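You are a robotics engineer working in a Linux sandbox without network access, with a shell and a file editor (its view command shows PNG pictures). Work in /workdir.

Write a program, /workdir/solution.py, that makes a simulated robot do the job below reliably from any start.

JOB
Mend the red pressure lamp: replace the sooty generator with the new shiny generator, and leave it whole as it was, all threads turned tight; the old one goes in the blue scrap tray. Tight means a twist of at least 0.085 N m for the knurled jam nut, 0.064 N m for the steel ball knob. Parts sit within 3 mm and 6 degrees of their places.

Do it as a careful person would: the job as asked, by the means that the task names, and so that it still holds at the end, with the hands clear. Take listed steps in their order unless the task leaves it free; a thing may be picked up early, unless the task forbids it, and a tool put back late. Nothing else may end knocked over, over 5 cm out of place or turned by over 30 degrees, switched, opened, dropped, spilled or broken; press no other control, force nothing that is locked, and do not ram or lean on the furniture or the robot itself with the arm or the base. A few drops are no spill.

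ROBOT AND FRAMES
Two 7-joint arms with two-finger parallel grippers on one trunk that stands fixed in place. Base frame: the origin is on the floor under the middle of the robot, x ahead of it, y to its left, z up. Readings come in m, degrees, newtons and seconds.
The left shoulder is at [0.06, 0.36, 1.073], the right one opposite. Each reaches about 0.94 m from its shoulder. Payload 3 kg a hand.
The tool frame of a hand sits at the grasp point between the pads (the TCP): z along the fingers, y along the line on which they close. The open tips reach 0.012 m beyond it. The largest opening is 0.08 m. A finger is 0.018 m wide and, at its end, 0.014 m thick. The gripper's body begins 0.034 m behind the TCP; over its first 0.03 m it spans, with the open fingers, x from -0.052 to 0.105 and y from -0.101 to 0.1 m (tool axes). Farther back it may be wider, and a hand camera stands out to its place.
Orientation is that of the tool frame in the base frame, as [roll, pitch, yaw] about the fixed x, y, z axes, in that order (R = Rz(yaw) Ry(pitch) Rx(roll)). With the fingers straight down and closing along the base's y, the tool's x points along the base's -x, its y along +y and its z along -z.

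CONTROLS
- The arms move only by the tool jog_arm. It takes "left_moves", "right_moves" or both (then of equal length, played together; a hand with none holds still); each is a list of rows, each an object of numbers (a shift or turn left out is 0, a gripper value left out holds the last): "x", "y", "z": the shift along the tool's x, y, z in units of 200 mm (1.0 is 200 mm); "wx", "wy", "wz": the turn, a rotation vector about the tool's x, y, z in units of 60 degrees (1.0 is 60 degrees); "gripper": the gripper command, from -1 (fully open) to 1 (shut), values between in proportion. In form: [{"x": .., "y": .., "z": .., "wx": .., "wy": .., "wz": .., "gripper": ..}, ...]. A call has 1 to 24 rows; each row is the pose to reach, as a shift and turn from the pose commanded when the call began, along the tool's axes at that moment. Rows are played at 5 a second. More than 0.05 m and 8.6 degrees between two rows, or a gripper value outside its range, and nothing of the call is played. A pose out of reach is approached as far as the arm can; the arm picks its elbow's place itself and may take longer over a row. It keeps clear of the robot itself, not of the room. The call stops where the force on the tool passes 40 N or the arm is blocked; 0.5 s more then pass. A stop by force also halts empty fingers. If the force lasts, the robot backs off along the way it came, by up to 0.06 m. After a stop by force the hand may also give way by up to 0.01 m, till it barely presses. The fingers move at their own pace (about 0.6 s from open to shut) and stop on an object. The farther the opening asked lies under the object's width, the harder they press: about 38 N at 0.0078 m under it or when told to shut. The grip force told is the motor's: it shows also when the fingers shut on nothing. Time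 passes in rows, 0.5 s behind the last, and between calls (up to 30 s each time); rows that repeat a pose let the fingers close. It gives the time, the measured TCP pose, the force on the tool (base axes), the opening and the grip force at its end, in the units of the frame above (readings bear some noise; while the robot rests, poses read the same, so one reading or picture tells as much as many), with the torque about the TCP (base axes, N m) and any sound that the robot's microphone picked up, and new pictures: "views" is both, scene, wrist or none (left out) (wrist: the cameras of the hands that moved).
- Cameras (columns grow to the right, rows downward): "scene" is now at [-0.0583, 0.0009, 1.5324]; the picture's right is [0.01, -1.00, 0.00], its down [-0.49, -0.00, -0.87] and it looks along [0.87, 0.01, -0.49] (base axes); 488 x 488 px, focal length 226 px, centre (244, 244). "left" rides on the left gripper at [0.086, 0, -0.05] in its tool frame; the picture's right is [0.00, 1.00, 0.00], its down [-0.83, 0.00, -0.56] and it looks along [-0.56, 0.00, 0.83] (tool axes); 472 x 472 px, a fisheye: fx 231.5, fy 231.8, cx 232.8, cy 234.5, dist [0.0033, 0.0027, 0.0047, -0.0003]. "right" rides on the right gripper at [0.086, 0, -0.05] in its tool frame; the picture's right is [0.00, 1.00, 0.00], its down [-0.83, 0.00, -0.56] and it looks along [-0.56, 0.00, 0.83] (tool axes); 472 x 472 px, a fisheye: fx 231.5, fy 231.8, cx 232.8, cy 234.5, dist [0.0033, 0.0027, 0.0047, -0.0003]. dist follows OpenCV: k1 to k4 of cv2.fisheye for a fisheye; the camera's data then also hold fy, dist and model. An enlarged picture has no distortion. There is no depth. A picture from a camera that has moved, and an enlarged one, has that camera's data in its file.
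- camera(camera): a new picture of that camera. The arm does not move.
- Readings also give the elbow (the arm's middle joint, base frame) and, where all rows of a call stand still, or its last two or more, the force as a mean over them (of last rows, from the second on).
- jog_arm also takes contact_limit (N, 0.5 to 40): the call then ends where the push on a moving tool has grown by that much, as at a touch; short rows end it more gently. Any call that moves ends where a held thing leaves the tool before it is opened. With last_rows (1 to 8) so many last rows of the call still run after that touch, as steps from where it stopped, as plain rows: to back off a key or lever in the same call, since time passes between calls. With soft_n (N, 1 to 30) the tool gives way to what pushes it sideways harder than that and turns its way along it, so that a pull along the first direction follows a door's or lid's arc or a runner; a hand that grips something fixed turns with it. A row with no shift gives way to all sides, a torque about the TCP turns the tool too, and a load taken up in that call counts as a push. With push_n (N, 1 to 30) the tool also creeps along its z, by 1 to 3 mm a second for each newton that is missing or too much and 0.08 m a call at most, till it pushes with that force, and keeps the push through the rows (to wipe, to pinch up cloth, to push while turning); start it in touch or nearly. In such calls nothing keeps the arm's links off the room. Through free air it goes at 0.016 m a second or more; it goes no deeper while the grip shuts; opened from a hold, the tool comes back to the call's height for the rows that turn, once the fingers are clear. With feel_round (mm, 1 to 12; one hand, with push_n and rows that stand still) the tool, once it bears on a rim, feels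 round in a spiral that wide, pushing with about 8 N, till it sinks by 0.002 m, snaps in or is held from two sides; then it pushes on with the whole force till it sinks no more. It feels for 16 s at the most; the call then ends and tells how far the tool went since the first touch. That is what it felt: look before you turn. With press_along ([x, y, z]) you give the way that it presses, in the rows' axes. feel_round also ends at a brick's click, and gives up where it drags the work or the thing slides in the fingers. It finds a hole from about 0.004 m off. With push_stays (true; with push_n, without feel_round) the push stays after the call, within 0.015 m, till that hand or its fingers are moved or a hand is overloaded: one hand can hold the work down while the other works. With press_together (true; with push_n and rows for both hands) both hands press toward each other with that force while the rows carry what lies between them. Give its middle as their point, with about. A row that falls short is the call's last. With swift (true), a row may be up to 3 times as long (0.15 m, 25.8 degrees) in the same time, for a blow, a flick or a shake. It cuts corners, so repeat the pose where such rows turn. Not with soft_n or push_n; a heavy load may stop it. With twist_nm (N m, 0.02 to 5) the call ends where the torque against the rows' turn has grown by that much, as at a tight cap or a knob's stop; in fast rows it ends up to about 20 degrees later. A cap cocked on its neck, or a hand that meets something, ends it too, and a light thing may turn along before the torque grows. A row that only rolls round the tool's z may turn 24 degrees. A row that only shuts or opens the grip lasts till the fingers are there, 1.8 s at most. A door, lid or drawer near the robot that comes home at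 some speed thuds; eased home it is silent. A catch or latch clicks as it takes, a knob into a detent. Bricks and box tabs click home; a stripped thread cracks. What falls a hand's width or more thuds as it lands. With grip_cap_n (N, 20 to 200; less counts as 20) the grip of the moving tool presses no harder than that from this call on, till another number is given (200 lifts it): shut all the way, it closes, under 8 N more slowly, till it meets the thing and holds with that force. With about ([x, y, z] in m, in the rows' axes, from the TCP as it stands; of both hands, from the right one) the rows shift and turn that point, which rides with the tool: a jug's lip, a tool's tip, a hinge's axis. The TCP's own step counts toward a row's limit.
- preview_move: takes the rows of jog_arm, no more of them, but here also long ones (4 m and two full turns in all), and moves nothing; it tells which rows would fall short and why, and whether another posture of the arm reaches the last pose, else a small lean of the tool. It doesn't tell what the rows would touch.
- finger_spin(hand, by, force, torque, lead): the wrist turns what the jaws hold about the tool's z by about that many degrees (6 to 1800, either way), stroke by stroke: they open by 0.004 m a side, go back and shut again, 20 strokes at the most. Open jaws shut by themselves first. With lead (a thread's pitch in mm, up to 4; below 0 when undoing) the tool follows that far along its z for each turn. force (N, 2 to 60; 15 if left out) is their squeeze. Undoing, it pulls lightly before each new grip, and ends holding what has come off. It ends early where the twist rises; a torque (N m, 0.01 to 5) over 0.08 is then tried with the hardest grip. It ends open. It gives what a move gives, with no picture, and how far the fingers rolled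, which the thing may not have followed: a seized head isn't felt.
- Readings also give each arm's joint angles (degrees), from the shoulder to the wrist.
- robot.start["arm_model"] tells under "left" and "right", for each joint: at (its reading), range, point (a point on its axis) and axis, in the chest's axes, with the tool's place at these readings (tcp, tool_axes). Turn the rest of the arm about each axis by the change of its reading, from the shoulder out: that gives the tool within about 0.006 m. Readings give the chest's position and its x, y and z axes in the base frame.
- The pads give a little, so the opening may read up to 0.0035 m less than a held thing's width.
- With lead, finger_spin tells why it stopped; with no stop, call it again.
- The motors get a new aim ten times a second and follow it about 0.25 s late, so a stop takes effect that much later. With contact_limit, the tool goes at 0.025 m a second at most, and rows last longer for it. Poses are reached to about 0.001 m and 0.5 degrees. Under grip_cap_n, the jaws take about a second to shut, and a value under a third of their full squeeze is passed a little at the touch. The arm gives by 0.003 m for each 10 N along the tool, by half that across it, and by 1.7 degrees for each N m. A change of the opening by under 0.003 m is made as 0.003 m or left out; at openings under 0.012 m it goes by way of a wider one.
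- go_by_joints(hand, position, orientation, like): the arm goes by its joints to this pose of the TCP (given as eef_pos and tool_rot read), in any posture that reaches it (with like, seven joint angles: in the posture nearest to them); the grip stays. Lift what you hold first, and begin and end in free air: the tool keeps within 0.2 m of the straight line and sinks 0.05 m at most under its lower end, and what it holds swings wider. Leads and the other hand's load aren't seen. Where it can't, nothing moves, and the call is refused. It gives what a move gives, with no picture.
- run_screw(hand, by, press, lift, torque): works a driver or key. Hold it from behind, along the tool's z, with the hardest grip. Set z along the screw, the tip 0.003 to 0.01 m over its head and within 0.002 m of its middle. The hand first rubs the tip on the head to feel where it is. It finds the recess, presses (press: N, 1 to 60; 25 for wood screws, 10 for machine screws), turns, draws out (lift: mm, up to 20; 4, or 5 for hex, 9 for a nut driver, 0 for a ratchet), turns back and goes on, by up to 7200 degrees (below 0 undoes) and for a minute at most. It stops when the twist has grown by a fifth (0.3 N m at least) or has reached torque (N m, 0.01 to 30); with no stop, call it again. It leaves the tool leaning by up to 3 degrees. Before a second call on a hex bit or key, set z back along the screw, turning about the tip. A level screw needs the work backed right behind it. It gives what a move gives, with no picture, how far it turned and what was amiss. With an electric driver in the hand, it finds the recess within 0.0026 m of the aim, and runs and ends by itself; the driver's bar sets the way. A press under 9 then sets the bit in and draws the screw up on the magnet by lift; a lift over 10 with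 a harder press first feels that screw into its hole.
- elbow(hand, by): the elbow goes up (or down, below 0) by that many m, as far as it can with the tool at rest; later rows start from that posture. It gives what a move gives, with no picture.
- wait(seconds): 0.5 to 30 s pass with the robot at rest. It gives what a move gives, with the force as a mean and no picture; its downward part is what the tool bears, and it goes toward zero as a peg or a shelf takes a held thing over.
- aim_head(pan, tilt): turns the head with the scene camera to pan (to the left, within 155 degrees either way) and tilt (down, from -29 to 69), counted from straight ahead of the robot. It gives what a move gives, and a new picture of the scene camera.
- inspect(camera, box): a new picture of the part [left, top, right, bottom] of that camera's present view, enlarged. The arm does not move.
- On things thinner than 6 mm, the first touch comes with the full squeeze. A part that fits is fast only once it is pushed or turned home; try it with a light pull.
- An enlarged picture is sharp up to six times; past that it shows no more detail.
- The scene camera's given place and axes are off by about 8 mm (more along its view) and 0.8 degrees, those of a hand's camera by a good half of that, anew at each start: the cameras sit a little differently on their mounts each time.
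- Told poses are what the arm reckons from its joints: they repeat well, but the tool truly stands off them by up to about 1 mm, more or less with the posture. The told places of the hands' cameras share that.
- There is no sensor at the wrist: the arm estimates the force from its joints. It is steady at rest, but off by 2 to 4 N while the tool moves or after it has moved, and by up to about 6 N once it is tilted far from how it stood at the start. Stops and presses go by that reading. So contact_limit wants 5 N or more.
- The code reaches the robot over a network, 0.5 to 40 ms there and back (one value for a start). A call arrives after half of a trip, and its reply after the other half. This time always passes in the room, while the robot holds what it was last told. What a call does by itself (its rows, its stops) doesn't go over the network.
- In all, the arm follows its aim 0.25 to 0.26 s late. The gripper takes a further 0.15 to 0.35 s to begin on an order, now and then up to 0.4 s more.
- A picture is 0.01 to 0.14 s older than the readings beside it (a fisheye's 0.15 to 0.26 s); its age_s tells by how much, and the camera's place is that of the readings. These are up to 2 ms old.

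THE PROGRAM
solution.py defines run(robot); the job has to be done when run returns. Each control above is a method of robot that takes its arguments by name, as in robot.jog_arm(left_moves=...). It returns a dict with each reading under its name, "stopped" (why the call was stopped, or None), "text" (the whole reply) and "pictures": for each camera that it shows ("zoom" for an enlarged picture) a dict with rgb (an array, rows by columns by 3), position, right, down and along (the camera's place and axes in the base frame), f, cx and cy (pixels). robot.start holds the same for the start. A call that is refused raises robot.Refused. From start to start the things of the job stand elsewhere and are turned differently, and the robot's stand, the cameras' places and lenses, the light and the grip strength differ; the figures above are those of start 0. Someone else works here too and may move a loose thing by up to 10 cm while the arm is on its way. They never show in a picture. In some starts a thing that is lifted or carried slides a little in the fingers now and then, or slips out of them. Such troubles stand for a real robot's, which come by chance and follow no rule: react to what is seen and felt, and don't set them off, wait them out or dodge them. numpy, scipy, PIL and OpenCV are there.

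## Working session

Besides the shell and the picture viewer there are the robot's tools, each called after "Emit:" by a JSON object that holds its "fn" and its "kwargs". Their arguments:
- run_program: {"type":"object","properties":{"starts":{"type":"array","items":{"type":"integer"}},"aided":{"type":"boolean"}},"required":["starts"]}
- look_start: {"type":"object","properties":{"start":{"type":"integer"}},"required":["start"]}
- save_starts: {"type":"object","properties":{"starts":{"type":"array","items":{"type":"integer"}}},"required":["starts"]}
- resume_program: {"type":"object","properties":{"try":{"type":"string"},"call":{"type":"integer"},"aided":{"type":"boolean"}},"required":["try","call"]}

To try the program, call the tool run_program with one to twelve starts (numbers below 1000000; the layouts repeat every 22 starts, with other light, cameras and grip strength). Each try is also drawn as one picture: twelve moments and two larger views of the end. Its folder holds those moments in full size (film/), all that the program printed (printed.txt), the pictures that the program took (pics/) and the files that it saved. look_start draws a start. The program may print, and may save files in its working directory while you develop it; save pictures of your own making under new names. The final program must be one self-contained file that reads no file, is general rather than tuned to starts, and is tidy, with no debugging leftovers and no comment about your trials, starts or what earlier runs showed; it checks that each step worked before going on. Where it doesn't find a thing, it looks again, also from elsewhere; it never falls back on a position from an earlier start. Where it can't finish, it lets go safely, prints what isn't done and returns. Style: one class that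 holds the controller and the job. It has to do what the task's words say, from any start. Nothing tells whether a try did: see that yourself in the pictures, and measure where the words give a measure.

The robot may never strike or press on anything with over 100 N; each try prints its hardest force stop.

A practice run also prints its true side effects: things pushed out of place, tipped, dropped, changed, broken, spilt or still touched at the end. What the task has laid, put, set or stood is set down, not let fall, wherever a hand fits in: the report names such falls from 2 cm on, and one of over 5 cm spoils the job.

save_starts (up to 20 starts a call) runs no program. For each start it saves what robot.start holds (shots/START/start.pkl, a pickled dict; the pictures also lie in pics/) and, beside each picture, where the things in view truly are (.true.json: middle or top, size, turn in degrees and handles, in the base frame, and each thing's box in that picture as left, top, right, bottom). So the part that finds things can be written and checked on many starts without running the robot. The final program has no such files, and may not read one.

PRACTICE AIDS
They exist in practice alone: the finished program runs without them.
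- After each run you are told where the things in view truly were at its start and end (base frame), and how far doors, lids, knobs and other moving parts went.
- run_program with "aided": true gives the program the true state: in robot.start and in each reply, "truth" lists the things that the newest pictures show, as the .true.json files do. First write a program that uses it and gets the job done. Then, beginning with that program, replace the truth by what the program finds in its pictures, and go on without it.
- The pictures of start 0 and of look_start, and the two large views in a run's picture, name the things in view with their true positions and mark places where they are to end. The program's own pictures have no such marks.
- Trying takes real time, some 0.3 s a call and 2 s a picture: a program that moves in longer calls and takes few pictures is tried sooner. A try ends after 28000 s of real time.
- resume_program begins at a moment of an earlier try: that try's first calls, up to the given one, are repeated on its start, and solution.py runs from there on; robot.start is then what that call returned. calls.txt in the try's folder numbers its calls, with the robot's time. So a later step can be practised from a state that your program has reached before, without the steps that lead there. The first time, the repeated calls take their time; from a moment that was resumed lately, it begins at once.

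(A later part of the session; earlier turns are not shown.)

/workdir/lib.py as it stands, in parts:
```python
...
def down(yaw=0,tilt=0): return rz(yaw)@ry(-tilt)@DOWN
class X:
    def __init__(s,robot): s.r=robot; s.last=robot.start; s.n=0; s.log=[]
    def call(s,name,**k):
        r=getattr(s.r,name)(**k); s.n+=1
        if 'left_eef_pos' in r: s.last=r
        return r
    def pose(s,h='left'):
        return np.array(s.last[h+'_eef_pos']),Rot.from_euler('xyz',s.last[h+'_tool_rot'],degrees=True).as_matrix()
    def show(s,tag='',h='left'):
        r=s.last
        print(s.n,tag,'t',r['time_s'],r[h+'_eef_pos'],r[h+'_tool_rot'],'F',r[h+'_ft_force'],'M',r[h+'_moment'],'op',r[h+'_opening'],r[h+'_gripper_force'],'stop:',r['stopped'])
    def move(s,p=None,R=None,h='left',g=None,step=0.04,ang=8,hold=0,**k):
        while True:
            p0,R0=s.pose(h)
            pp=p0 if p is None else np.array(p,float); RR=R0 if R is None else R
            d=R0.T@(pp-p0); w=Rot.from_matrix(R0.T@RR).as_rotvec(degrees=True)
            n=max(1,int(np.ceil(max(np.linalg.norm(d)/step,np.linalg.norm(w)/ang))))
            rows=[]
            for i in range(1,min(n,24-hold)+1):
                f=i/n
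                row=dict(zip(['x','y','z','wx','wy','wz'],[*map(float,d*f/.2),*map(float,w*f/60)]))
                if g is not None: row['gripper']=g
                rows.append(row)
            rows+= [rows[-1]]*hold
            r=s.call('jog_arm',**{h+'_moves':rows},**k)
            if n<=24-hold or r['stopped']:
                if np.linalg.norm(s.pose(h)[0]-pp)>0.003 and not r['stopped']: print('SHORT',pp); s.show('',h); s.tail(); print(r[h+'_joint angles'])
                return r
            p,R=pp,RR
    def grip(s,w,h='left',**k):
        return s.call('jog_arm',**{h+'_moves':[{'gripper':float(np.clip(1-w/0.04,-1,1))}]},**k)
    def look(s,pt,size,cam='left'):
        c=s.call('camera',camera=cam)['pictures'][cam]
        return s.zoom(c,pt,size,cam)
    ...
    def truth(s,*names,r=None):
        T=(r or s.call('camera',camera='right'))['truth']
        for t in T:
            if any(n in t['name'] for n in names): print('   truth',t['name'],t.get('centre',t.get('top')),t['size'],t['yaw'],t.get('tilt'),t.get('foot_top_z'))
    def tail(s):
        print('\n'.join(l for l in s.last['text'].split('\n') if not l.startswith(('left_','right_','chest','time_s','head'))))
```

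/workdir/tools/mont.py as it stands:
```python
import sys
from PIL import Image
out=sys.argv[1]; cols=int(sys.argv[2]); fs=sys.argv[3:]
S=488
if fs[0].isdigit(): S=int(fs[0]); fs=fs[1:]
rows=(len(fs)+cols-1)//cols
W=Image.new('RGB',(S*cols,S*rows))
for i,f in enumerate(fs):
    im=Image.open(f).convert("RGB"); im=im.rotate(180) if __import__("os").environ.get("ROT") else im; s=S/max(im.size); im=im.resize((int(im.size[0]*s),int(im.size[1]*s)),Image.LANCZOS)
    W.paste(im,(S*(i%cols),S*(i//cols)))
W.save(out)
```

```bash
cd /workdir; R=$(ls -d runs/* | tail -1); ROT=1 python3 tools/mont.py /tmp/a.png 3 600 $R/pics/*zoom.png; tail -3 $R/calls.txt; cat $R/printed.txt | head -22
```

```text
90 333.6 s inspect
91 333.6 s camera
92 333.6 s inspect
1  t 317.6 [0.8471, 0.2709, 1.0194] [179.9, 0.5, -179.7] F [0.4, 1.5, 1.5] M [0.03, -0.14, 0.17] op 0.014 0.1 stop: None
SHORT [0.769  0.2705 1.14  ]
2  t 318.6 [0.819, 0.2711, 1.0717] [-180.0, -0.1, -179.7] F [0.1, 0.5, 0.1] M [0.0, -0.08, -0.06] op 0.014 0.0 stop: None
left hand out of reach, approached as far as the arm can: row 2 (row 2: joint 4 at its end (1 is at the shoulder); short by 0.013 m and 0.0 degrees)
left joints allow a turn about the tool's z of: [210.0, -110.0]
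[6.7, 70.0, -0.8, 5.6, 0.8, 104.5, 6.9]
2  t 318.6 [0.819, 0.2711, 1.0717] [-180.0, -0.1, -179.7] F [0.1, 0.5, 0.1] M [0.0, -0.08, -0.06] op 0.014 0.0 stop: None
SHORT [0.729  0.2705 1.1   ]
3  t 319.3 [0.8183, 0.2701, 1.0729] [-180.0, -0.2, -179.8] F [0.5, -0.8, 0.4] M [0.1, -0.02, -0.03] op 0.014 0.0 stop: None
left hand out of reach, approached as far as the arm can: row 1 (row 1: joint 4 at its end (1 is at the shoulder); short by 0.03 m and 0.0 degrees)
left joints allow a turn about the tool's z of: [210.0, -110.0]
[6.8, 69.9, -0.8, 5.6, 0.8, 104.7, 7.0]
3  t 319.3 [0.8183, 0.2701, 1.0729] [-180.0, -0.2, -179.8] F [0.5, -0.8, 0.4] M [0.1, -0.02, -0.03] op 0.014 0.0 stop: None
SHORT [0.729  0.2705 1.14  ]
4  t 320.0 [0.8161, 0.2703, 1.0749] [180.0, -0.9, -179.8] F [0.3, 0.0, -2.4] M [0.31, -0.07, 0.13] op 0.014 0.1 stop: None
left hand out of reach, approached as far as the arm can: row 1 (row 1: joint 4 at its end (1 is at the shoulder); short by 0.035 m and 0.0 degrees)
left joints allow a turn about the tool's z of: [210.0, -110.0]
[6.8, 68.9, -0.7, 6.9, 0.8, 105.1, 6.9]
4  t 320.0 [0.8161, 0.2703, 1.0749] [180.0, -0.9, -179.8] F [0.3, 0.0, -2.4] M [0.31, -0.07, 0.13] op 0.014 0.1 stop: None
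SHORT [0.755  0.1105 1.125 ]
5  t 321.2 [0.8105, 0.2489, 1.0828] [180.0, -0.9, -179.8] F [-1.2, 0.1, 0.5] M [-0.01, -0.03, 0.05] op 0.02 0.0 stop: None
left hand out of reach, approached as far as the arm can: row 1 (row 1: joint 4 at its end (1 is at the shoulder); short by 0.012 m and 0.0 degrees)
```

View /tmp/a.png

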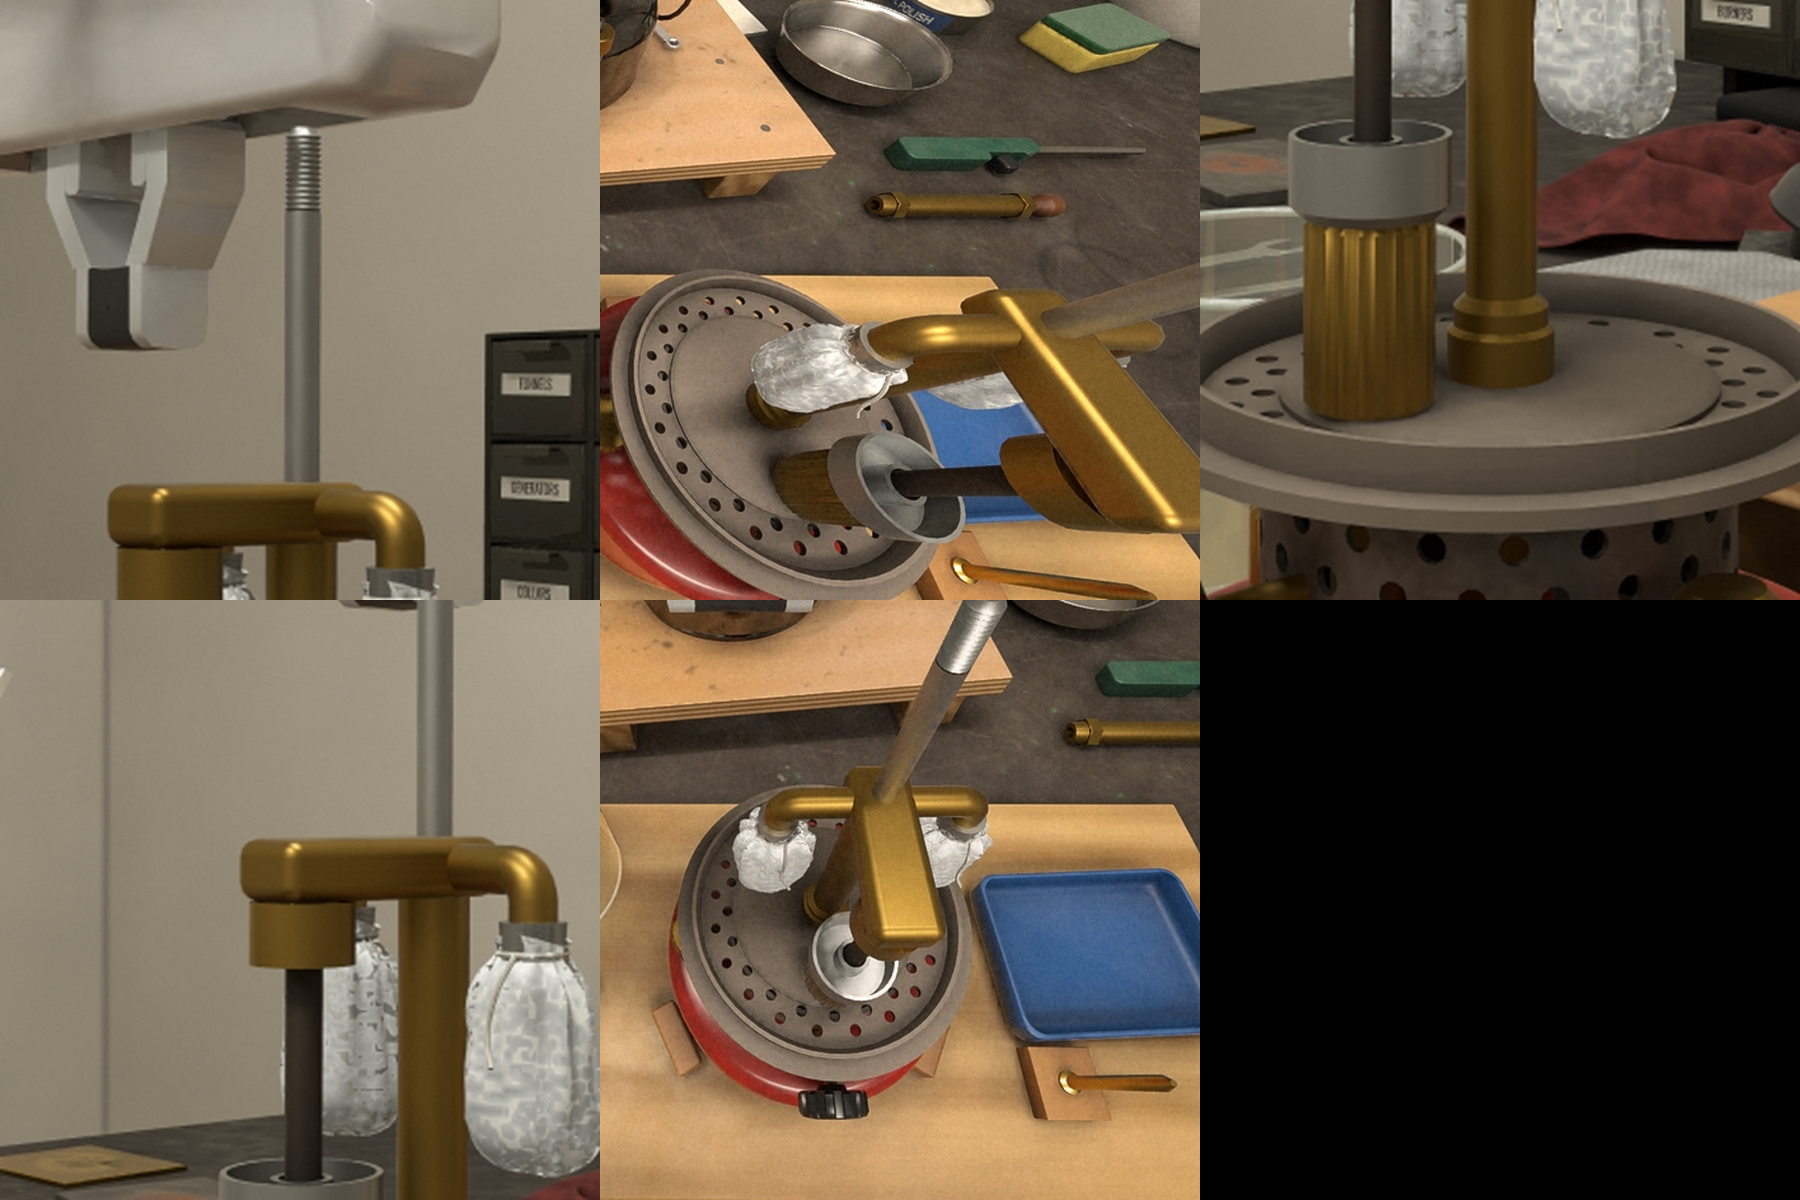

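```bash
cd /workdir; python3 - <<'E'
s=open('lib.py').read()
s=s.replace("class X:","""def reach(p,R,h='left'):
    w=np.array(p)-0.207*R[:,2]-[0.06,0.36 if h=='left' else -0.36,1.073]; a=w@R[:,2]
    return np.hypot(np.linalg.norm(w-a*R[:,2])-0.088,a)
class X:""")
s=s.replace("            d=R0.T@(pp-p0)","            assert reach(pp,RR,h)<0.716,(pp,reach(pp,RR,h))\n            d=R0.T@(pp-p0)")
open('lib.py','w').write(s)
E
cat > solution.py <<'E'
import sys; sys.path.insert(0,'/workdir')
from lib import *
def run(robot):
    x=X(robot)
    L=np.array([0.755,0.1105,0])
    B=L+[0.054,0.16,0]
    x.move(B+[-0.08,0,1.13],down(0)); x.show()
    x.move(L+[0,0,1.125],down(0),g=0.5); x.show()
    x.move(L+[0,0,1.076],down(0),contact_limit=6); x.show()
    x.grip(0.0,grip_cap_n=200); x.show()
    x.truth('burner')
    x.look(L+[0,0,1.08],0.08,'right')
    x.look(L+[0,0,1.06],0.1,'left')
    x.move(L+[0,0,1.076+0.025],step=0.003); x.show()
    x.truth('burner','sooty','fount')
    x.look(L+[0,0,0.965],0.07,'right')
    x.look(L+[-0.027,0,1.04],0.07,'right')
    x.look(L+[0,0,1.0],0.15,'left')
E
```

```text
(no output)
```

Emit:
{"fn": "resume_program", "kwargs": {"try": "runs/012_start2", "call": 68, "aided": true}}

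```text
start 2: the program ran to its end; ended at 325 s after 17 calls; force stops 0; side effects: rl fount was pushed out of place; rl burner is still touched; picture: runs/014_start2/film.png
truly, at the start (base frame, m): shiny generator middle [0.695, -0.025, 0.877], turned -90.0 degrees; preheater cup middle [0.728, 0.11, 0.984], turned -90.0 degrees; dusty glass globe middle [0.755, 0.11, 0.995], turned -90.0 degrees; red enamel hood middle [0.755, 0.11, 1.064], turned -90.0 degrees; knurled jam nut middle [0.728, 0.11, 0.963], turned -90.0 degrees; tarnished burner middle [0.742, 0.11, 1.024], turned -90.0 degrees; steel ball knob middle [0.755, 0.11, 1.103], turned -90.0 degrees; scrap top [0.761, -0.067, 0.836], turned 93.0 degrees
truly, at the end (base frame, m): shiny generator middle [0.695, -0.025, 0.877], turned -90.0 degrees; preheater cup middle [0.729, 0.109, 1.009], turned -89.0 degrees; dusty glass globe middle [0.81, 0.271, 0.882], turned -10.0 degrees; red enamel hood middle [0.709, 0.33, 0.858], turned -114.0 degrees; knurled jam nut middle [0.728, 0.109, 0.987], turned -89.0 degrees; tarnished burner middle [0.742, 0.11, 1.048], turned -89.0 degrees; steel ball knob middle [0.74, 0.24, 0.843], turned -13.0 degrees; sooty generator middle [0.729, 0.109, 1.013], turned -89.0 degrees; scrap top [0.761, -0.067, 0.836], turned 93.0 degrees; red lamp fount middle [0.755, 0.11, 0.92], turned -89.0 degrees; filler cap middle [0.963, 0.147, 0.968], turned -90.0 degrees; repair board middle [0.755, 0.11, 0.833], turned -90.0 degrees; looped generator tube middle [1.03, 0.146, 1.069], turned -90.0 degrees; lantern mantle middle [1.051, 0.131, 1.088], turned -90.0 degrees; lantern mantle middle [1.051, 0.174, 1.089], turned -90.0 degrees; blue scrap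 tray middle [0.761, -0.067, 0.843], turned 93.0 degrees
truly, parts that move: left mantle holder turns from 0 (shut) to 8 (open) degrees: 0 at the start, 0 to 0 on the way, 0 at the end; generator jam nut turns from 0 (shut) to 1440 (open) degrees: 0 at the start, 0 to 0 on the way, 0 at the end; right mantle holder turns from 0 (shut) to 8 (open) degrees: -0 at the start, -0 to -0 on the way, -0 at the end
1  t 317.0 [0.7295, 0.2706, 1.1293] [-179.9, 0.3, -179.5] F [0.9, 1.3, -0.7] M [0.06, -0.12, -0.13] op 0.014 0.1 stop: None
2  t 318.6 [0.7535, 0.11, 1.1251] [179.8, -0.1, 179.7] F [-0.1, 0.5, 0.3] M [-0.04, -0.06, 0.08] op 0.02 0.0 stop: None
3  t 321.0 [0.7551, 0.1112, 1.0765] [-180.0, 0.1, -180.0] F [-1.2, 0.3, -1.0] M [-0.03, -0.13, 0.04] op 0.02 0.0 stop: None
4  t 322.1 [0.7551, 0.1112, 1.0766] [-180.0, 0.1, -180.0] F [-1.3, 0.2, -1.1] M [0.04, -0.1, 0.05] op 0.0054 38.8 stop: None
   truth tarnished burner [0.742, 0.111, 1.024] [0.075, 0.046, 0.158] -89.0 0 [0.945, 1.103]
10  t 324.5 [0.7555, 0.1101, 1.1011] [-180.0, 0.1, -180.0] F [-0.9, 0.8, -7.5] M [0.13, -0.24, -0.07] op 0.0054 39.2 stop: None
   truth tarnished burner [0.742, 0.11, 1.049] [0.075, 0.046, 0.158] -89.0 0 [0.969, 1.128]
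   truth sooty generator [0.729, 0.11, 1.014] [0.01, 0.01, 0.082] -89.0 0 [0.973, 1.054]
   truth red lamp fount [0.755, 0.11, 0.92] [0.14, 0.141, 0.124] -89.0 0 [0.858, 0.983]
```

```bash
cd /workdir; R=$(ls -d runs/* | tail -1); ROT=1 python3 tools/mont.py /tmp/a.png 3 600 $R/pics/*zoom.png; tail -3 $R/calls.txt
```

```text
83 324.5 s inspect
84 324.5 s camera
85 324.6 s inspect
```

View /tmp/a.png

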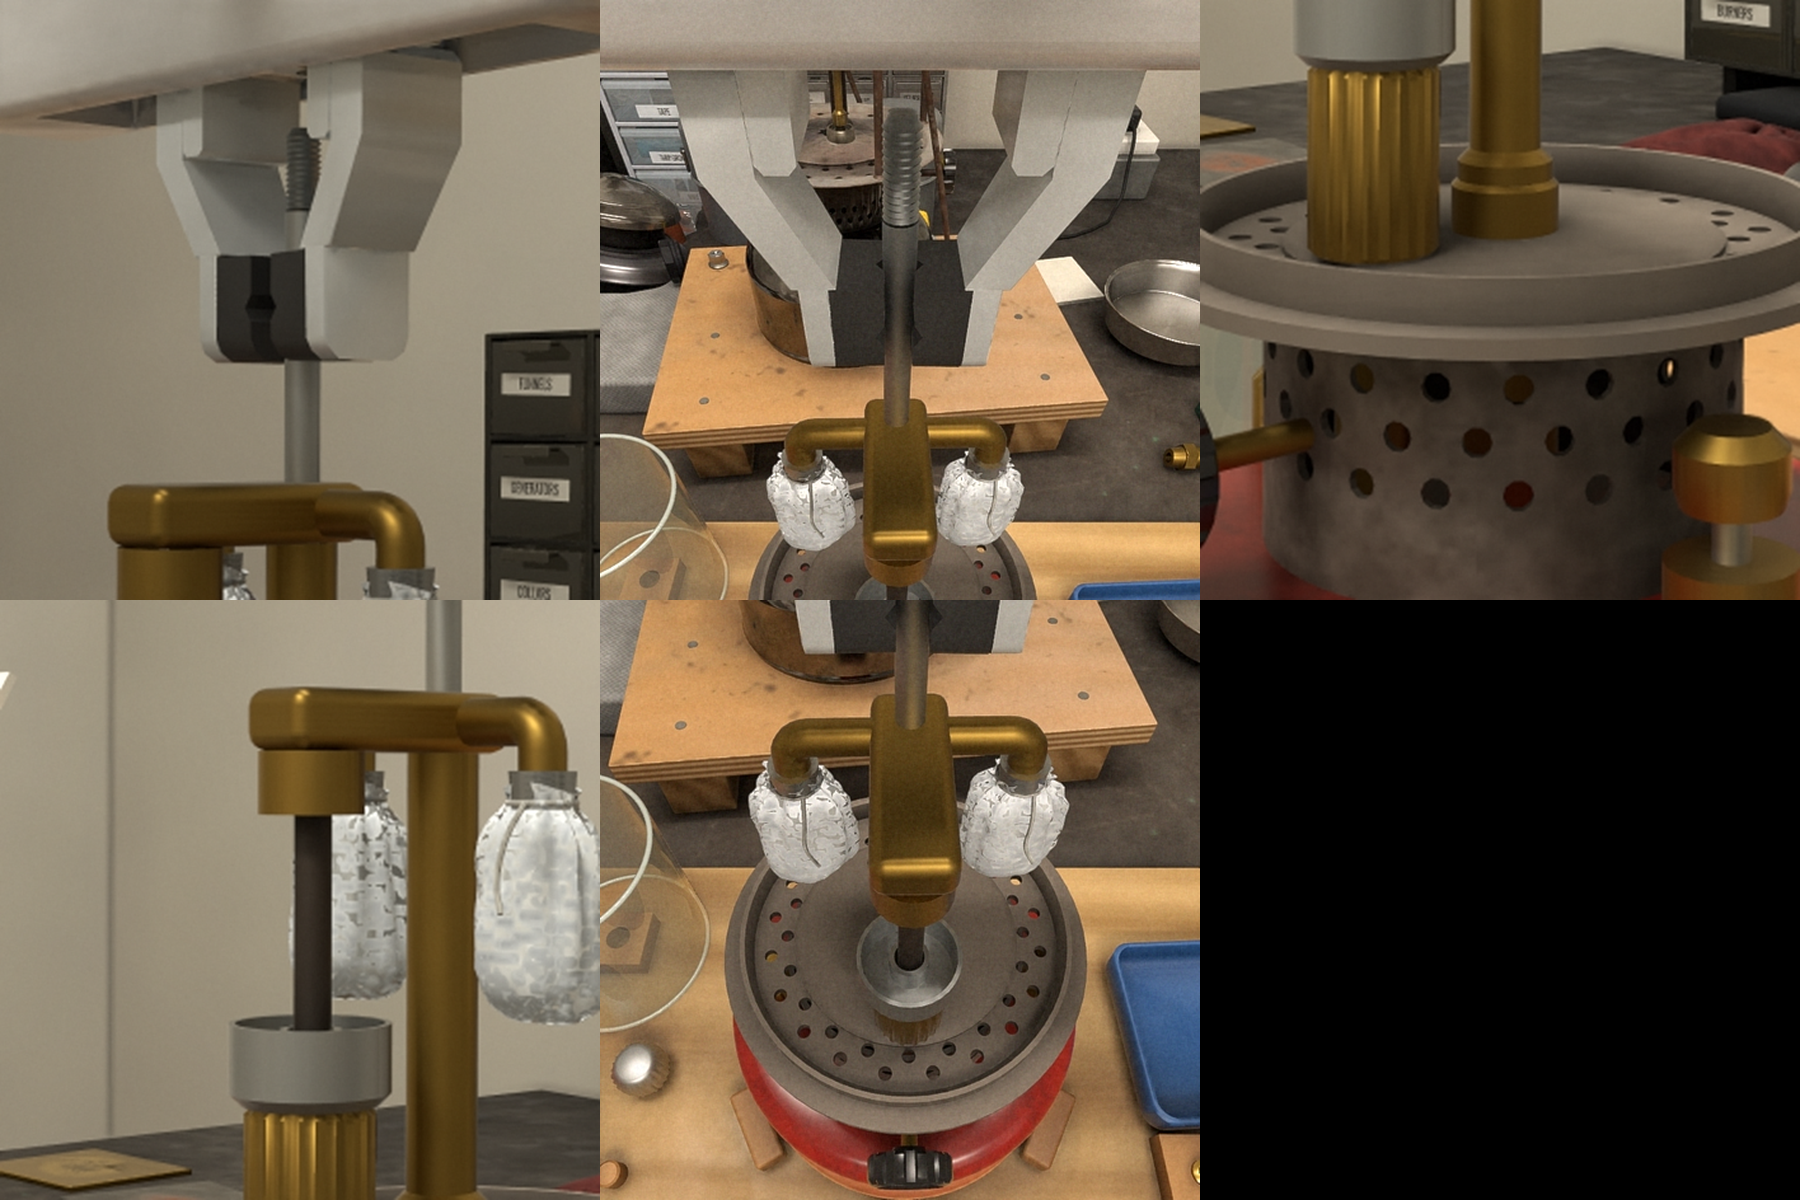

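```bash
cd /workdir; grep -n jog runs/014_start2/calls.txt | tail -4; cat > solution.py <<'E'
import sys; sys.path.insert(0,'/workdir')
from lib import *
def run(robot):
    x=X(robot)
    L=np.array([0.755,0.1105,0])
    P=L+[-0.014,-0.037,0]
    u=np.array([np.cos(np.radians(40)),np.sin(np.radians(40)),0])
    x.move(P-0.08*u+[0,0,0.985],down(40,60),h='right',g=1); x.show('','right')
    x.move(P+[0,0,0.97],down(40,60),h='right',contact_limit=6); x.show('','right'); x.tail()
    x.look(L+[0,0,0.97],0.15,'left')
    x.move(P+[0,0,0.95],down(40,60),h='right',contact_limit=5,step=0.002); x.show('','right')
    p=x.pose('right')[0]
    for i in range(3):
        x.move(p-[0,0,0.001*(i+1)],down(40,60),h='right',hold=2); x.show('','right')
    x.look(L+[0,0,0.97],0.2,'scene')
    x.truth('burner','fount',r=x.call('camera',camera='left'))
    for i in range(12):
        x.move(L+[0,0.0005,1.0766+0.001*(i+1)],hold=2); x.show(); print('      right',x.last['right_ft_force'],x.last['right_eef_pos']); x.tail()
        x.truth('burner','fount',r=x.call('camera',camera='left'))
        if abs(x.last['left_ft_force'][2])>30: break
E
```

```text
70:70 318.6 s jog_arm
71:71 321.0 s jog_arm
72:72 322.1 s jog_arm
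78:78 324.5 s jog_arm
```

Emit:
{"fn": "resume_program", "kwargs": {"try": "runs/014_start2", "call": 72, "aided": true}}

```text
start 2: the program ran to its end; ended at 346 s after 35 calls; force stops 0; side effects: rl fount is still touched; rl burner is still touched; picture: runs/015_start2/film.png
truly, at the start (base frame, m): shiny generator middle [0.695, -0.025, 0.877], turned -90.0 degrees; preheater cup middle [0.728, 0.11, 0.984], turned -90.0 degrees; dusty glass globe middle [0.755, 0.11, 0.995], turned -90.0 degrees; red enamel hood middle [0.755, 0.11, 1.064], turned -90.0 degrees; knurled jam nut middle [0.728, 0.11, 0.963], turned -90.0 degrees; tarnished burner middle [0.742, 0.11, 1.024], turned -90.0 degrees; steel ball knob middle [0.755, 0.11, 1.103], turned -90.0 degrees; scrap top [0.761, -0.067, 0.836], turned 93.0 degrees
truly, at the end (base frame, m): shiny generator middle [0.695, -0.025, 0.877], turned -90.0 degrees; preheater cup middle [0.728, 0.111, 0.984], turned -89.0 degrees; dusty glass globe middle [0.81, 0.271, 0.882], turned -10.0 degrees; red enamel hood middle [0.709, 0.33, 0.858], turned -114.0 degrees; knurled jam nut middle [0.728, 0.111, 0.963], turned -89.0 degrees; tarnished burner middle [0.741, 0.111, 1.036], turned -89.0 degrees; steel ball knob middle [0.74, 0.24, 0.843], turned -13.0 degrees; sooty generator middle [0.728, 0.11, 0.989], turned -89.0 degrees; scrap top [0.761, -0.067, 0.836], turned 93.0 degrees; red lamp fount middle [0.754, 0.111, 0.896], turned -89.0 degrees; repair board middle [0.755, 0.11, 0.833], turned -90.0 degrees; blue scrap tray middle [0.761, -0.067, 0.843], turned 93.0 degrees; filler cap middle [0.963, 0.147, 0.968], turned -90.0 degrees; looped generator tube middle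 [1.03, 0.146, 1.069], turned -90.0 degrees; generator jam nut middle [1.042, 0.144, 1.023], turned to 0.0 degrees (shut 0.0, open 1440.0); lantern mantle middle [1.051, 0.131, 1.088], turned -90.0 degrees
truly, parts that move: left mantle holder turns from 0 (shut) to 8 (open) degrees: 0 at the start, 0 to 0 on the way, 0 at the end; generator jam nut turns from 0 (shut) to 1440 (open) degrees: 0 at the start, 0 to 0 on the way, 0 at the end; right mantle holder turns from 0 (shut) to 8 (open) degrees: -0 at the start, -0 to -0 on the way, -0 at the end
1.0, -1.8, -1.6] M [0.19, 0.05, 0.14] op 0.0054 39.1 stop: None
      right [-0.8, -0.3, 9.8] [0.7414, 0.0728, 0.9622]
left joints allow a turn about the tool's z of: [240.0, -100.0]
   truth tarnished burner [0.741, 0.111, 1.031] [0.075, 0.046, 0.158] -89.0 0 [0.952, 1.11]
   truth red lamp fount [0.754, 0.111, 0.896] [0.14, 0.141, 0.124] -89.0 0 [0.834, 0.958]
26  t 341.8 [0.7552, 0.1106, 1.0844] [179.9, 0.1, 180.0] F [1.1, -0.9, 0.3] M [0.18, -0.02, 0.14] op 0.0054 39.1 stop: None
      right [-0.8, -0.3, 9.8] [0.7414, 0.0728, 0.9622]
left joints allow a turn about the tool's z of: [240.0, -100.0]
   truth tarnished burner [0.742, 0.11, 1.032] [0.075, 0.046, 0.158] -89.0 0 [0.953, 1.111]
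   truth red lamp fount [0.754, 0.111, 0.896] [0.14, 0.141, 0.124] -89.0 0 [0.834, 0.958]
28  t 342.9 [0.7549, 0.1106, 1.0857] [-180.0, 0.1, 180.0] F [1.2, -0.8, -0.2] M [0.24, -0.07, 0.08] op 0.0054 39.3 stop: None
      right [-0.9, -0.3, 9.9] [0.7414, 0.0728, 0.9622]
left joints allow a turn about the tool's z of: [240.0, -100.0]
   truth tarnished burner [0.741, 0.11, 1.033] [0.075, 0.046, 0.158] -89.0 0 [0.954, 1.112]
   truth red lamp fount [0.754, 0.111, 0.896] [0.14, 0.141, 0.124] -89.0 0 [0.834, 0.958]
30  t 344.0 [0.7554, 0.1112, 1.0868] [-180.0, 0.1, 180.0] F [0.8, -1.5, -0.8] M [0.35, -0.11, 0.21] op 0.0054 38.7 stop: None
      right [-0.8, -0.3, 9.9] [0.7414, 0.0728, 0.9622]
left joints allow a turn about the tool's z of: [240.0, -100.0]
   truth tarnished burner [0.742, 0.111, 1.034] [0.075, 0.046, 0.158] -89.0 0 [0.955, 1.113]
   truth red lamp fount [0.754, 0.111, 0.896] [0.14, 0.141, 0.124] -89.0 0 [0.834, 0.958]
32  t 345.1 [0.7548, 0.1111, 1.088] [-180.0, 0.1, 180.0] F [0.7, -1.2, -0.1] M [0.26, -0.18, 0.08] op 0.0054 38.5 stop: None
      right [-0.8, -0.3, 9.8] [0.7414, 0.0728, 0.9622]
left joints allow a turn about the tool's z of: [240.0, -100.0]
   truth tarnished burner [0.741, 0.111, 1.035] [0.075, 0.046, 0.158] -89.0 0 [0.956, 1.114]
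   truth red lamp fount [0.754, 0.111, 0.896] [0.14, 0.141, 0.124] -89.0 0 [0.834, 0.958]
34  t 346.2 [0.7547, 0.1112, 1.0888] [-180.0, 0.1, 180.0] F [0.2, -1.8, -0.3] M [0.29, -0.14, 0.04] op 0.0054 39.0 stop: None
      right [-0.8, -0.3, 9.9] [0.7414, 0.0728, 0.9622]
left joints allow a turn about the tool's z of: [240.0, -100.0]
   truth tarnished burner [0.741, 0.111, 1.036] [0.075, 0.046, 0.158] -89.0 0 [0.957, 1.115]
   truth red lamp fount [0.754, 0.111, 0.896] [0.14, 0.141, 0.124] -89.0 0 [0.834, 0.958]
```

```bash
cd /workdir; R=$(ls -d runs/* | tail -1); python3 tools/mont.py /tmp/a.png 3 600 $R/pics/*zoom.png; tail -3 $R/calls.txt; grep -v "joints allow" $R/printed.txt
```

```text
105 345.1 s camera
106 346.2 s jog_arm
107 346.2 s camera
1  t 323.8 [0.6795, 0.0226, 0.9848] [-179.6, 59.9, -139.7] F [0.9, -1.5, -0.9] M [0.35, -0.01, 0.12] op 0.0 26.9 stop: None
2  t 327.6 [0.7411, 0.0732, 0.9709] [179.3, 60.2, -140.6] F [1.5, -0.9, -1.3] M [0.04, -0.03, -0.01] op 0.0 27.4 stop: None
5  t 329.6 [0.7418, 0.0732, 0.9622] [179.4, 60.2, -140.5] F [-0.2, -2.0, -0.3] M [0.41, -0.06, 0.05] op 0.0 26.9 stop: stopped in row 7 (right hand): the force on the tool changed by as much as was asked; the commanded pose now lies on the row's line, as far along as the tool got
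6  t 330.6 [0.7417, 0.0734, 0.9623] [-179.5, 59.9, -139.5] F [-0.8, -1.3, 2.9] M [0.28, -0.02, 0.04] op 0.0 26.8 stop: None
7  t 331.8 [0.7417, 0.0735, 0.9622] [-179.5, 60.0, -139.5] F [-0.9, -1.3, 6.3] M [0.3, -0.04, 0.04] op 0.0 27.2 stop: None
SHORT [0.7418 0.0732 0.9592]
8  t 332.9 [0.7414, 0.0728, 0.9622] [179.6, 60.3, -140.4] F [-0.2, -0.1, 10.4] M [0.34, 0.06, 0.01] op 0.0 26.8 stop: None
[59.0, 47.0, -30.1, 83.3, 124.6, 15.6, -107.7]
8  t 332.9 [0.7414, 0.0728, 0.9622] [179.6, 60.3, -140.4] F [-0.2, -0.1, 10.4] M [0.34, 0.06, 0.01] op 0.0 26.8 stop: None
   truth tarnished burner [0.741, 0.111, 1.024] [0.075, 0.046, 0.158] -89.0 0 [0.945, 1.103]
   truth red lamp fount [0.754, 0.111, 0.896] [0.14, 0.141, 0.124] -89.0 0 [0.834, 0.958]
12  t 334.0 [0.755, 0.1112, 1.0765] [-180.0, 0.1, 180.0] F [-1.9, 0.2, -2.5] M [0.13, -0.32, -0.05] op 0.0054 38.9 stop: None
      right [-0.3, -0.1, 10.5] [0.7414, 0.0728, 0.9622]
   truth tarnished burner [0.741, 0.111, 1.024] [0.075, 0.046, 0.158] -89.0 0 [0.945, 1.103]
   truth red lamp fount [0.754, 0.111, 0.896] [0.14, 0.141, 0.124] -89.0 0 [0.834, 0.958]
14  t 335.1 [0.755, 0.1112, 1.0765] [-180.0, 0.1, 180.0] F [-2.5, 0.1, -8.0] M [0.14, -0.32, -0.05] op 0.0054 39.1 stop: None
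      right [-0.2, 0.0, 10.7] [0.7415, 0.0728, 0.9622]
   truth tarnished burner [0.742, 0.111, 1.024] [0.075, 0.046, 0.158] -89.0 0 [0.945, 1.103]
   truth red lamp fount [0.754, 0.111, 0.896] [0.14, 0.141, 0.124] -89.0 0 [0.834, 0.958]
SHORT [0.755  0.111  1.0796]
16  t 336.2 [0.7551, 0.1106, 1.0827] [179.9, 0.1, 180.0] F [0.2, -0.6, 0.7] M [0.28, -0.02, 0.0] op 0.0054 39.2 stop: None
heard: pop
[14.1, 37.9, 9.1, 62.1, -5.7, 80.4, 22.2]
16  t 336.2 [0.7551, 0.1106, 1.0827] [179.9, 0.1, 180.0] F [0.2, -0.6, 0.7] M [0.28, -0.02, 0.0] op 0.0054 39.2 stop: None
      right [-0.8, -0.4, 9.8] [0.7414, 0.0728, 0.9622]
heard: pop
   truth tarnished burner [0.742, 0.11, 1.03] [0.075, 0.046, 0.158] -89.0 0 [0.951, 1.109]
   truth red lamp fount [0.754, 0.111, 0.896] [0.14, 0.141, 0.124] -89.0 0 [0.834, 0.958]
18  t 337.3 [0.7548, 0.1105, 1.0809] [-180.0, 0.1, 180.0] F [1.4, -1.0, -0.9] M [0.27, 0.11, 0.21] op 0.0054 39.5 stop: None
      right [-0.9, -0.3, 9.8] [0.7414, 0.0728, 0.9622]
   truth tarnished burner [0.741, 0.11, 1.028] [0.075, 0.046, 0.158] -89.0 0 [0.949, 1.107]
   truth red lamp fount [0.754, 0.111, 0.896] [0.14, 0.141, 0.124] -89.0 0 [0.834, 0.958]
20  t 338.4 [0.755, 0.1114, 1.0819] [-180.0, 0.1, 180.0] F [0.4, -1.5, -1.3] M [0.05, 0.07, 0.18] op 0.0054 39.1 stop: None
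      right [-0.8, -0.3, 9.9] [0.7414, 0.0728, 0.9622]
   truth tarnished burner [0.742, 0.111, 1.029] [0.075, 0.046, 0.158] -89.0 0 [0.95, 1.108]
   truth red lamp fount [0.754, 0.111, 0.896] [0.14, 0.141, 0.124] -89.0 0 [0.834, 0.958]
22  t 339.6 [0.755, 0.1114, 1.0818] [-180.0, 0.1, 180.0] F [0.5, -1.6, -1.3] M [0.06, 0.08, 0.18] op 0.0054 39.0 stop: None
      right [-0.8, -0.3, 9.8] [0.7414, 0.0728, 0.9622]
   truth tarnished burner [0.742, 0.111, 1.029] [0.075, 0.046, 0.158] -89.0 0 [0.95, 1.108]
   truth red lamp fount [0.754, 0.111, 0.896] [0.14, 0.141, 0.124] -89.0 0 [0.834, 0.958]
24  t 340.7 [0.7548, 0.1113, 1.0836] [-180.0, 0.1, 180.0] F [1.0, -1.8, -1.6] M [0.19, 0.05, 0.14] op 0.0054 39.1 stop: None
      right [-0.8, -0.3, 9.8] [0.7414, 0.0728, 0.9622]
   truth tarnished burner [0.741, 0.111, 1.031] [0.075, 0.046, 0.158] -89.0 0 [0.952, 1.11]
   truth red lamp fount [0.754, 0.111, 0.896] [0.14, 0.141, 0.124] -89.0 0 [0.834, 0.958]
26  t 341.8 [0.7552, 0.1106, 1.0844] [179.9, 0.1, 180.0] F [1.1, -0.9, 0.3] M [0.18, -0.02, 0.14] op 0.0054 39.1 stop: None
      right [-0.8, -0.3, 9.8] [0.7414, 0.0728, 0.9622]
   truth tarnished burner [0.742, 0.11, 1.032] [0.075, 0.046, 0.158] -89.0 0 [0.953, 1.111]
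   truth red lamp fount [0.754, 0.111, 0.896] [0.14, 0.141, 0.124] -89.0 0 [0.834, 0.958]
28  t 342.9 [0.7549, 0.1106, 1.0857] [-180.0, 0.1, 180.0] F [1.2, -0.8, -0.2] M [0.24, -0.07, 0.08] op 0.0054 39.3 stop: None
      right [-0.9, -0.3, 9.9] [0.7414, 0.0728, 0.9622]
   truth tarnished burner [0.741, 0.11, 1.033] [0.075, 0.046, 0.158] -89.0 0 [0.954, 1.112]
   truth red lamp fount [0.754, 0.111, 0.896] [0.14, 0.141, 0.124] -89.0 0 [0.834, 0.958]
30  t 344.0 [0.7554, 0.1112, 1.0868] [-180.0, 0.1, 180.0] F [0.8, -1.5, -0.8] M [0.35, -0.11, 0.21] op 0.0054 38.7 stop: None
      right [-0.8, -0.3, 9.9] [0.7414, 0.0728, 0.9622]
   truth tarnished burner [0.742, 0.111, 1.034] [0.075, 0.046, 0.158] -89.0 0 [0.955, 1.113]
   truth red lamp fount [0.754, 0.111, 0.896] [0.14, 0.141, 0.124] -89.0 0 [0.834, 0.958]
32  t 345.1 [0.7548, 0.1111, 1.088] [-180.0, 0.1, 180.0] F [0.7, -1.2, -0.1] M [0.26, -0.18, 0.08] op 0.0054 38.5 stop: None
      right [-0.8, -0.3, 9.8] [0.7414, 0.0728, 0.9622]
   truth tarnished burner [0.741, 0.111, 1.035] [0.075, 0.046, 0.158] -89.0 0 [0.956, 1.114]
   truth red lamp fount [0.754, 0.111, 0.896] [0.14, 0.141, 0.124] -89.0 0 [0.834, 0.958]
34  t 346.2 [0.7547, 0.1112, 1.0888] [-180.0, 0.1, 180.0] F [0.2, -1.8, -0.3] M [0.29, -0.14, 0.04] op 0.0054 39.0 stop: None
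      right [-0.8, -0.3, 9.9] [0.7414, 0.0728, 0.9622]
   truth tarnished burner [0.741, 0.111, 1.036] [0.075, 0.046, 0.158] -89.0 0 [0.957, 1.115]
   truth red lamp fount [0.754, 0.111, 0.896] [0.14, 0.141, 0.124] -89.0 0 [0.834, 0.958]
```

View /tmp/a.png

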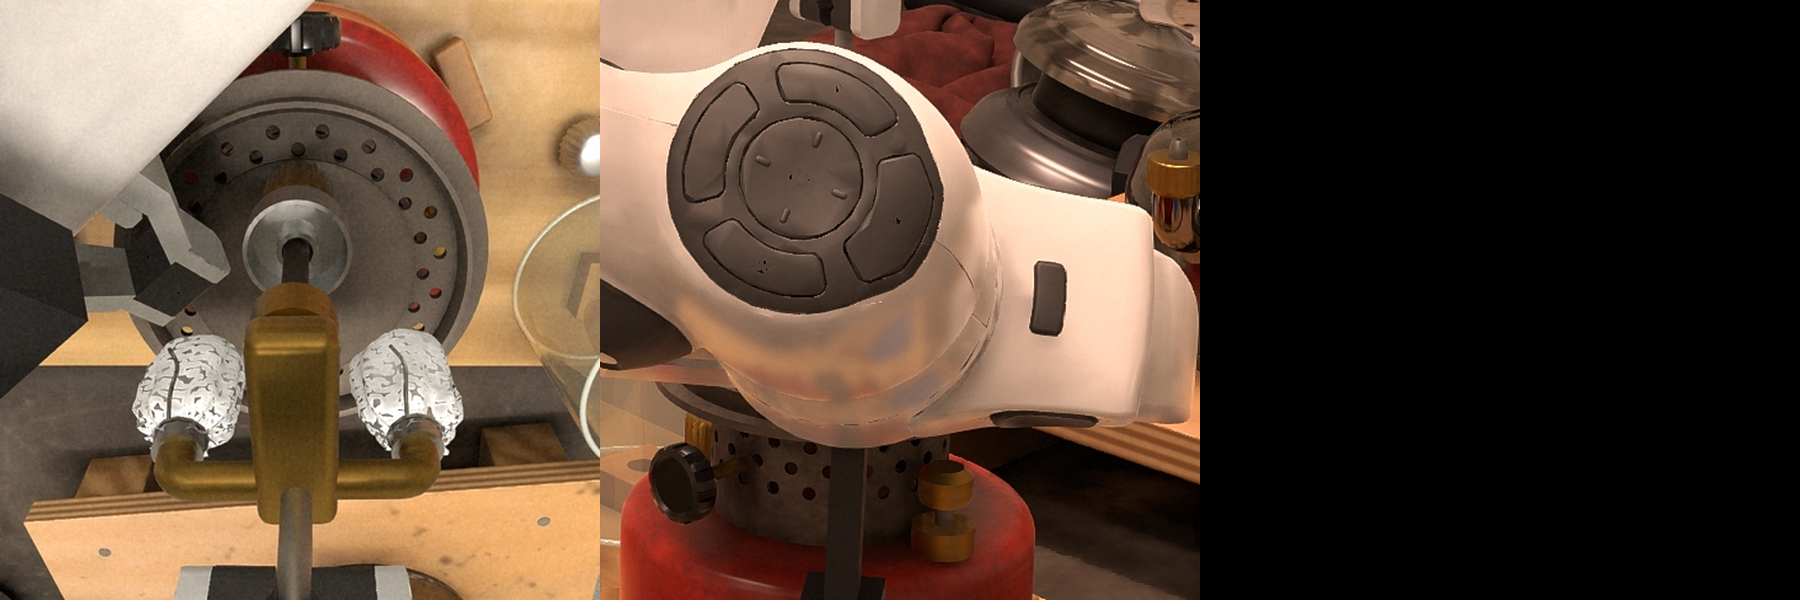

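```bash
cd /workdir; cat > solution.py <<'E'
import sys; sys.path.insert(0,'/workdir')
from lib import *
def run(robot):
    x=X(robot)
    L=np.array([0.755,0.1105,0])
    P=L+[-0.014,-0.037,0]
    u=np.array([np.cos(np.radians(40)),np.sin(np.radians(40)),0])
    x.move(L+[0,0.0005,1.102],step=0.005); x.show()
    x.move(P+[0,0,0.975],h='right'); 
    x.move(P-0.06*u+[0,0,0.985],h='right')
    x.move([0.70,-0.02,1.03],down(75,50),h='right',g=-1); x.show('','right')
    x.look(L+[0,0,0.965],0.06,'right')
    x.look(L+[-0.015,0,1.04],0.09,'right')
    x.look(L+[0,0,1.0],0.12,'left')
    B=L+[0.055,0.16,0]
    x.move(L+[0.03,0.03,1.102],step=0.02); x.show()
    x.move(B+[0,0,1.08],step=0.02); x.show()
    x.move(B+[0,0,0.985],contact_limit=6); x.show()
    x.look(B+[0,0,0.85],0.07,'left')
    x.move(B+[0,0,0.96],contact_limit=5,step=0.002); x.show()
    x.truth('burner',r=x.call('camera',camera='left'))
    x.grip(0.02); x.show()
    x.truth('burner',r=x.call('camera',camera='left'))
    x.move(B+[0,0,1.03],step=0.02); x.show()
    x.truth('burner',r=x.call('camera',camera='left'))
    x.look(B+[0,0,0.92],0.14,'left')
    x.move(L+[0,0,1.08],down(0)); x.show()
    x.look(L+[-0.01,0,0.97],0.09,'left')
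    x.move(L+[0.04,0,1.06],down(0)); x.show()
    x.look(L+[-0.01,0,0.97],0.09,'left')
    x.look(L+[-0.015,0,0.99],0.1,'right')
E
```

```text
(no output)
```

Emit:
{"fn": "resume_program", "kwargs": {"try": "runs/015_start2", "call": 106, "aided": true}}

```text
start 2: the program ran to its end; ended at 366 s after 31 calls; force stops 0; side effects: none; picture: runs/016_start2/film.png
truly, at the start (base frame, m): shiny generator middle [0.695, -0.025, 0.877], turned -90.0 degrees; preheater cup middle [0.728, 0.11, 0.984], turned -90.0 degrees; dusty glass globe middle [0.755, 0.11, 0.995], turned -90.0 degrees; red enamel hood middle [0.755, 0.11, 1.064], turned -90.0 degrees; knurled jam nut middle [0.728, 0.11, 0.963], turned -90.0 degrees; tarnished burner middle [0.742, 0.11, 1.024], turned -90.0 degrees; steel ball knob middle [0.755, 0.11, 1.103], turned -90.0 degrees; scrap top [0.761, -0.067, 0.836], turned 93.0 degrees
truly, at the end (base frame, m): shiny generator middle [0.695, -0.025, 0.877], turned -90.0 degrees; preheater cup middle [0.728, 0.111, 0.984], turned -89.0 degrees; dusty glass globe middle [0.81, 0.271, 0.882], turned -10.0 degrees; red enamel hood middle [0.709, 0.33, 0.858], turned -114.0 degrees; knurled jam nut middle [0.728, 0.111, 0.963], turned -89.0 degrees; tarnished burner middle [0.797, 0.269, 0.914], turned -89.0 degrees; steel ball knob middle [0.74, 0.24, 0.843], turned -13.0 degrees; sooty generator middle [0.728, 0.11, 0.989], turned -89.0 degrees; scrap top [0.761, -0.067, 0.836], turned 93.0 degrees; red lamp fount middle [0.754, 0.111, 0.896], turned -89.0 degrees; filler cap middle [0.963, 0.147, 0.968], turned -90.0 degrees; blue scrap tray middle [0.761, -0.067, 0.843], turned 93.0 degrees; repair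 board middle [0.755, 0.11, 0.833], turned -90.0 degrees; looped generator tube middle [1.03, 0.146, 1.069], turned -90.0 degrees; generator jam nut middle [1.042, 0.144, 1.023], turned to 0.0 degrees (shut 0.0, open 1440.0); lantern mantle middle [1.051, 0.131, 1.088], turned -90.0 degrees
truly, parts that move: left mantle holder turns from 0 (shut) to 8 (open) degrees: 0 at the start, 0 to 0 on the way, 0 at the end; generator jam nut turns from 0 (shut) to 1440 (open) degrees: 0 at the start, 0 to 0 on the way, 0 at the end; right mantle holder turns from 0 (shut) to 8 (open) degrees: -0 at the start, -0 to -0 on the way, -0 at the end
1  t 347.3 [0.7544, 0.1104, 1.1017] [180.0, 0.1, 180.0] F [1.5, -0.4, -1.7] M [0.18, -0.04, -0.06] op 0.0054 39.4 stop: None
SHORT [0.741  0.0735 0.975 ]
2  t 348.0 [0.7413, 0.074, 0.9686] [179.5, 59.9, -140.4] F [0.6, 0.7, -1.2] M [0.23, -0.03, -0.05] op 0.0 26.6 stop: None
right joints allow a turn about the tool's z of: [300.0, -140.0]
[58.8, 46.2, -29.6, 83.4, 121.8, 14.9, -105.4]
4  t 350.4 [0.6996, -0.0198, 1.031] [179.6, 49.8, -105.5] F [-0.7, 2.9, -0.1] M [-0.18, -0.15, -0.28] op 0.0799 0.0 stop: None
11  t 351.6 [0.7853, 0.1406, 1.1029] [180.0, 0.1, 180.0] F [0.6, 2.2, -0.6] M [0.01, -0.03, -0.09] op 0.0054 39.5 stop: None
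12  t 353.5 [0.81, 0.2711, 1.0788] [180.0, 0.0, 180.0] F [1.5, 0.3, 1.1] M [0.15, -0.11, 0.17] op 0.0054 38.5 stop: None
13  t 357.8 [0.8103, 0.2705, 0.9858] [180.0, 0.1, 180.0] F [1.6, -0.4, -0.5] M [0.2, 0.08, 0.25] op 0.0054 39.1 stop: None
16  t 360.8 [0.8106, 0.2699, 0.9666] [180.0, 0.1, 180.0] F [-0.3, -0.3, 0.3] M [0.0, -0.1, 0.11] op 0.0054 39.4 stop: stopped in row 13 (left hand): the force on the tool changed by as much as was asked; the commanded pose now lies on the row's line, as far along as the tool got
   truth tarnished burner [0.797, 0.269, 0.914] [0.075, 0.046, 0.158] -89.0 0 [0.835, 0.993]
18  t 361.9 [0.8106, 0.2699, 0.9666] [180.0, 0.1, 180.0] F [-0.1, -0.3, 0.4] M [0.01, -0.11, 0.11] op 0.0205 0.1 stop: None
   truth tarnished burner [0.797, 0.269, 0.914] [0.075, 0.046, 0.158] -89.0 0 [0.835, 0.993]
20  t 363.2 [0.8092, 0.2706, 1.03] [180.0, 0.1, 180.0] F [-0.1, -0.4, 1.2] M [0.14, -0.01, 0.16] op 0.0205 0.1 stop: None
   truth tarnished burner [0.797, 0.269, 0.914] [0.075, 0.046, 0.158] -89.0 0 [0.835, 0.993]
24  t 364.8 [0.7556, 0.1105, 1.0799] [179.9, 0.2, -179.9] F [-0.2, 0.7, 0.9] M [0.05, -0.3, -0.05] op 0.0205 0.1 stop: None
27  t 365.8 [0.7946, 0.1101, 1.0599] [-180.0, 0.1, 180.0] F [0.8, -0.2, -3.9] M [0.13, 0.05, 0.15] op 0.0205 0.0 stop: None
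```

```bash
cd /workdir; R=$(ls -d runs/* | tail -1); ROT=1 python3 tools/mont.py /tmp/a.png 4 $R/pics/*zoom.png; tail -3 $R/calls.txt
```

```text
135 365.8 s inspect
136 365.8 s camera
137 365.8 s inspect
```

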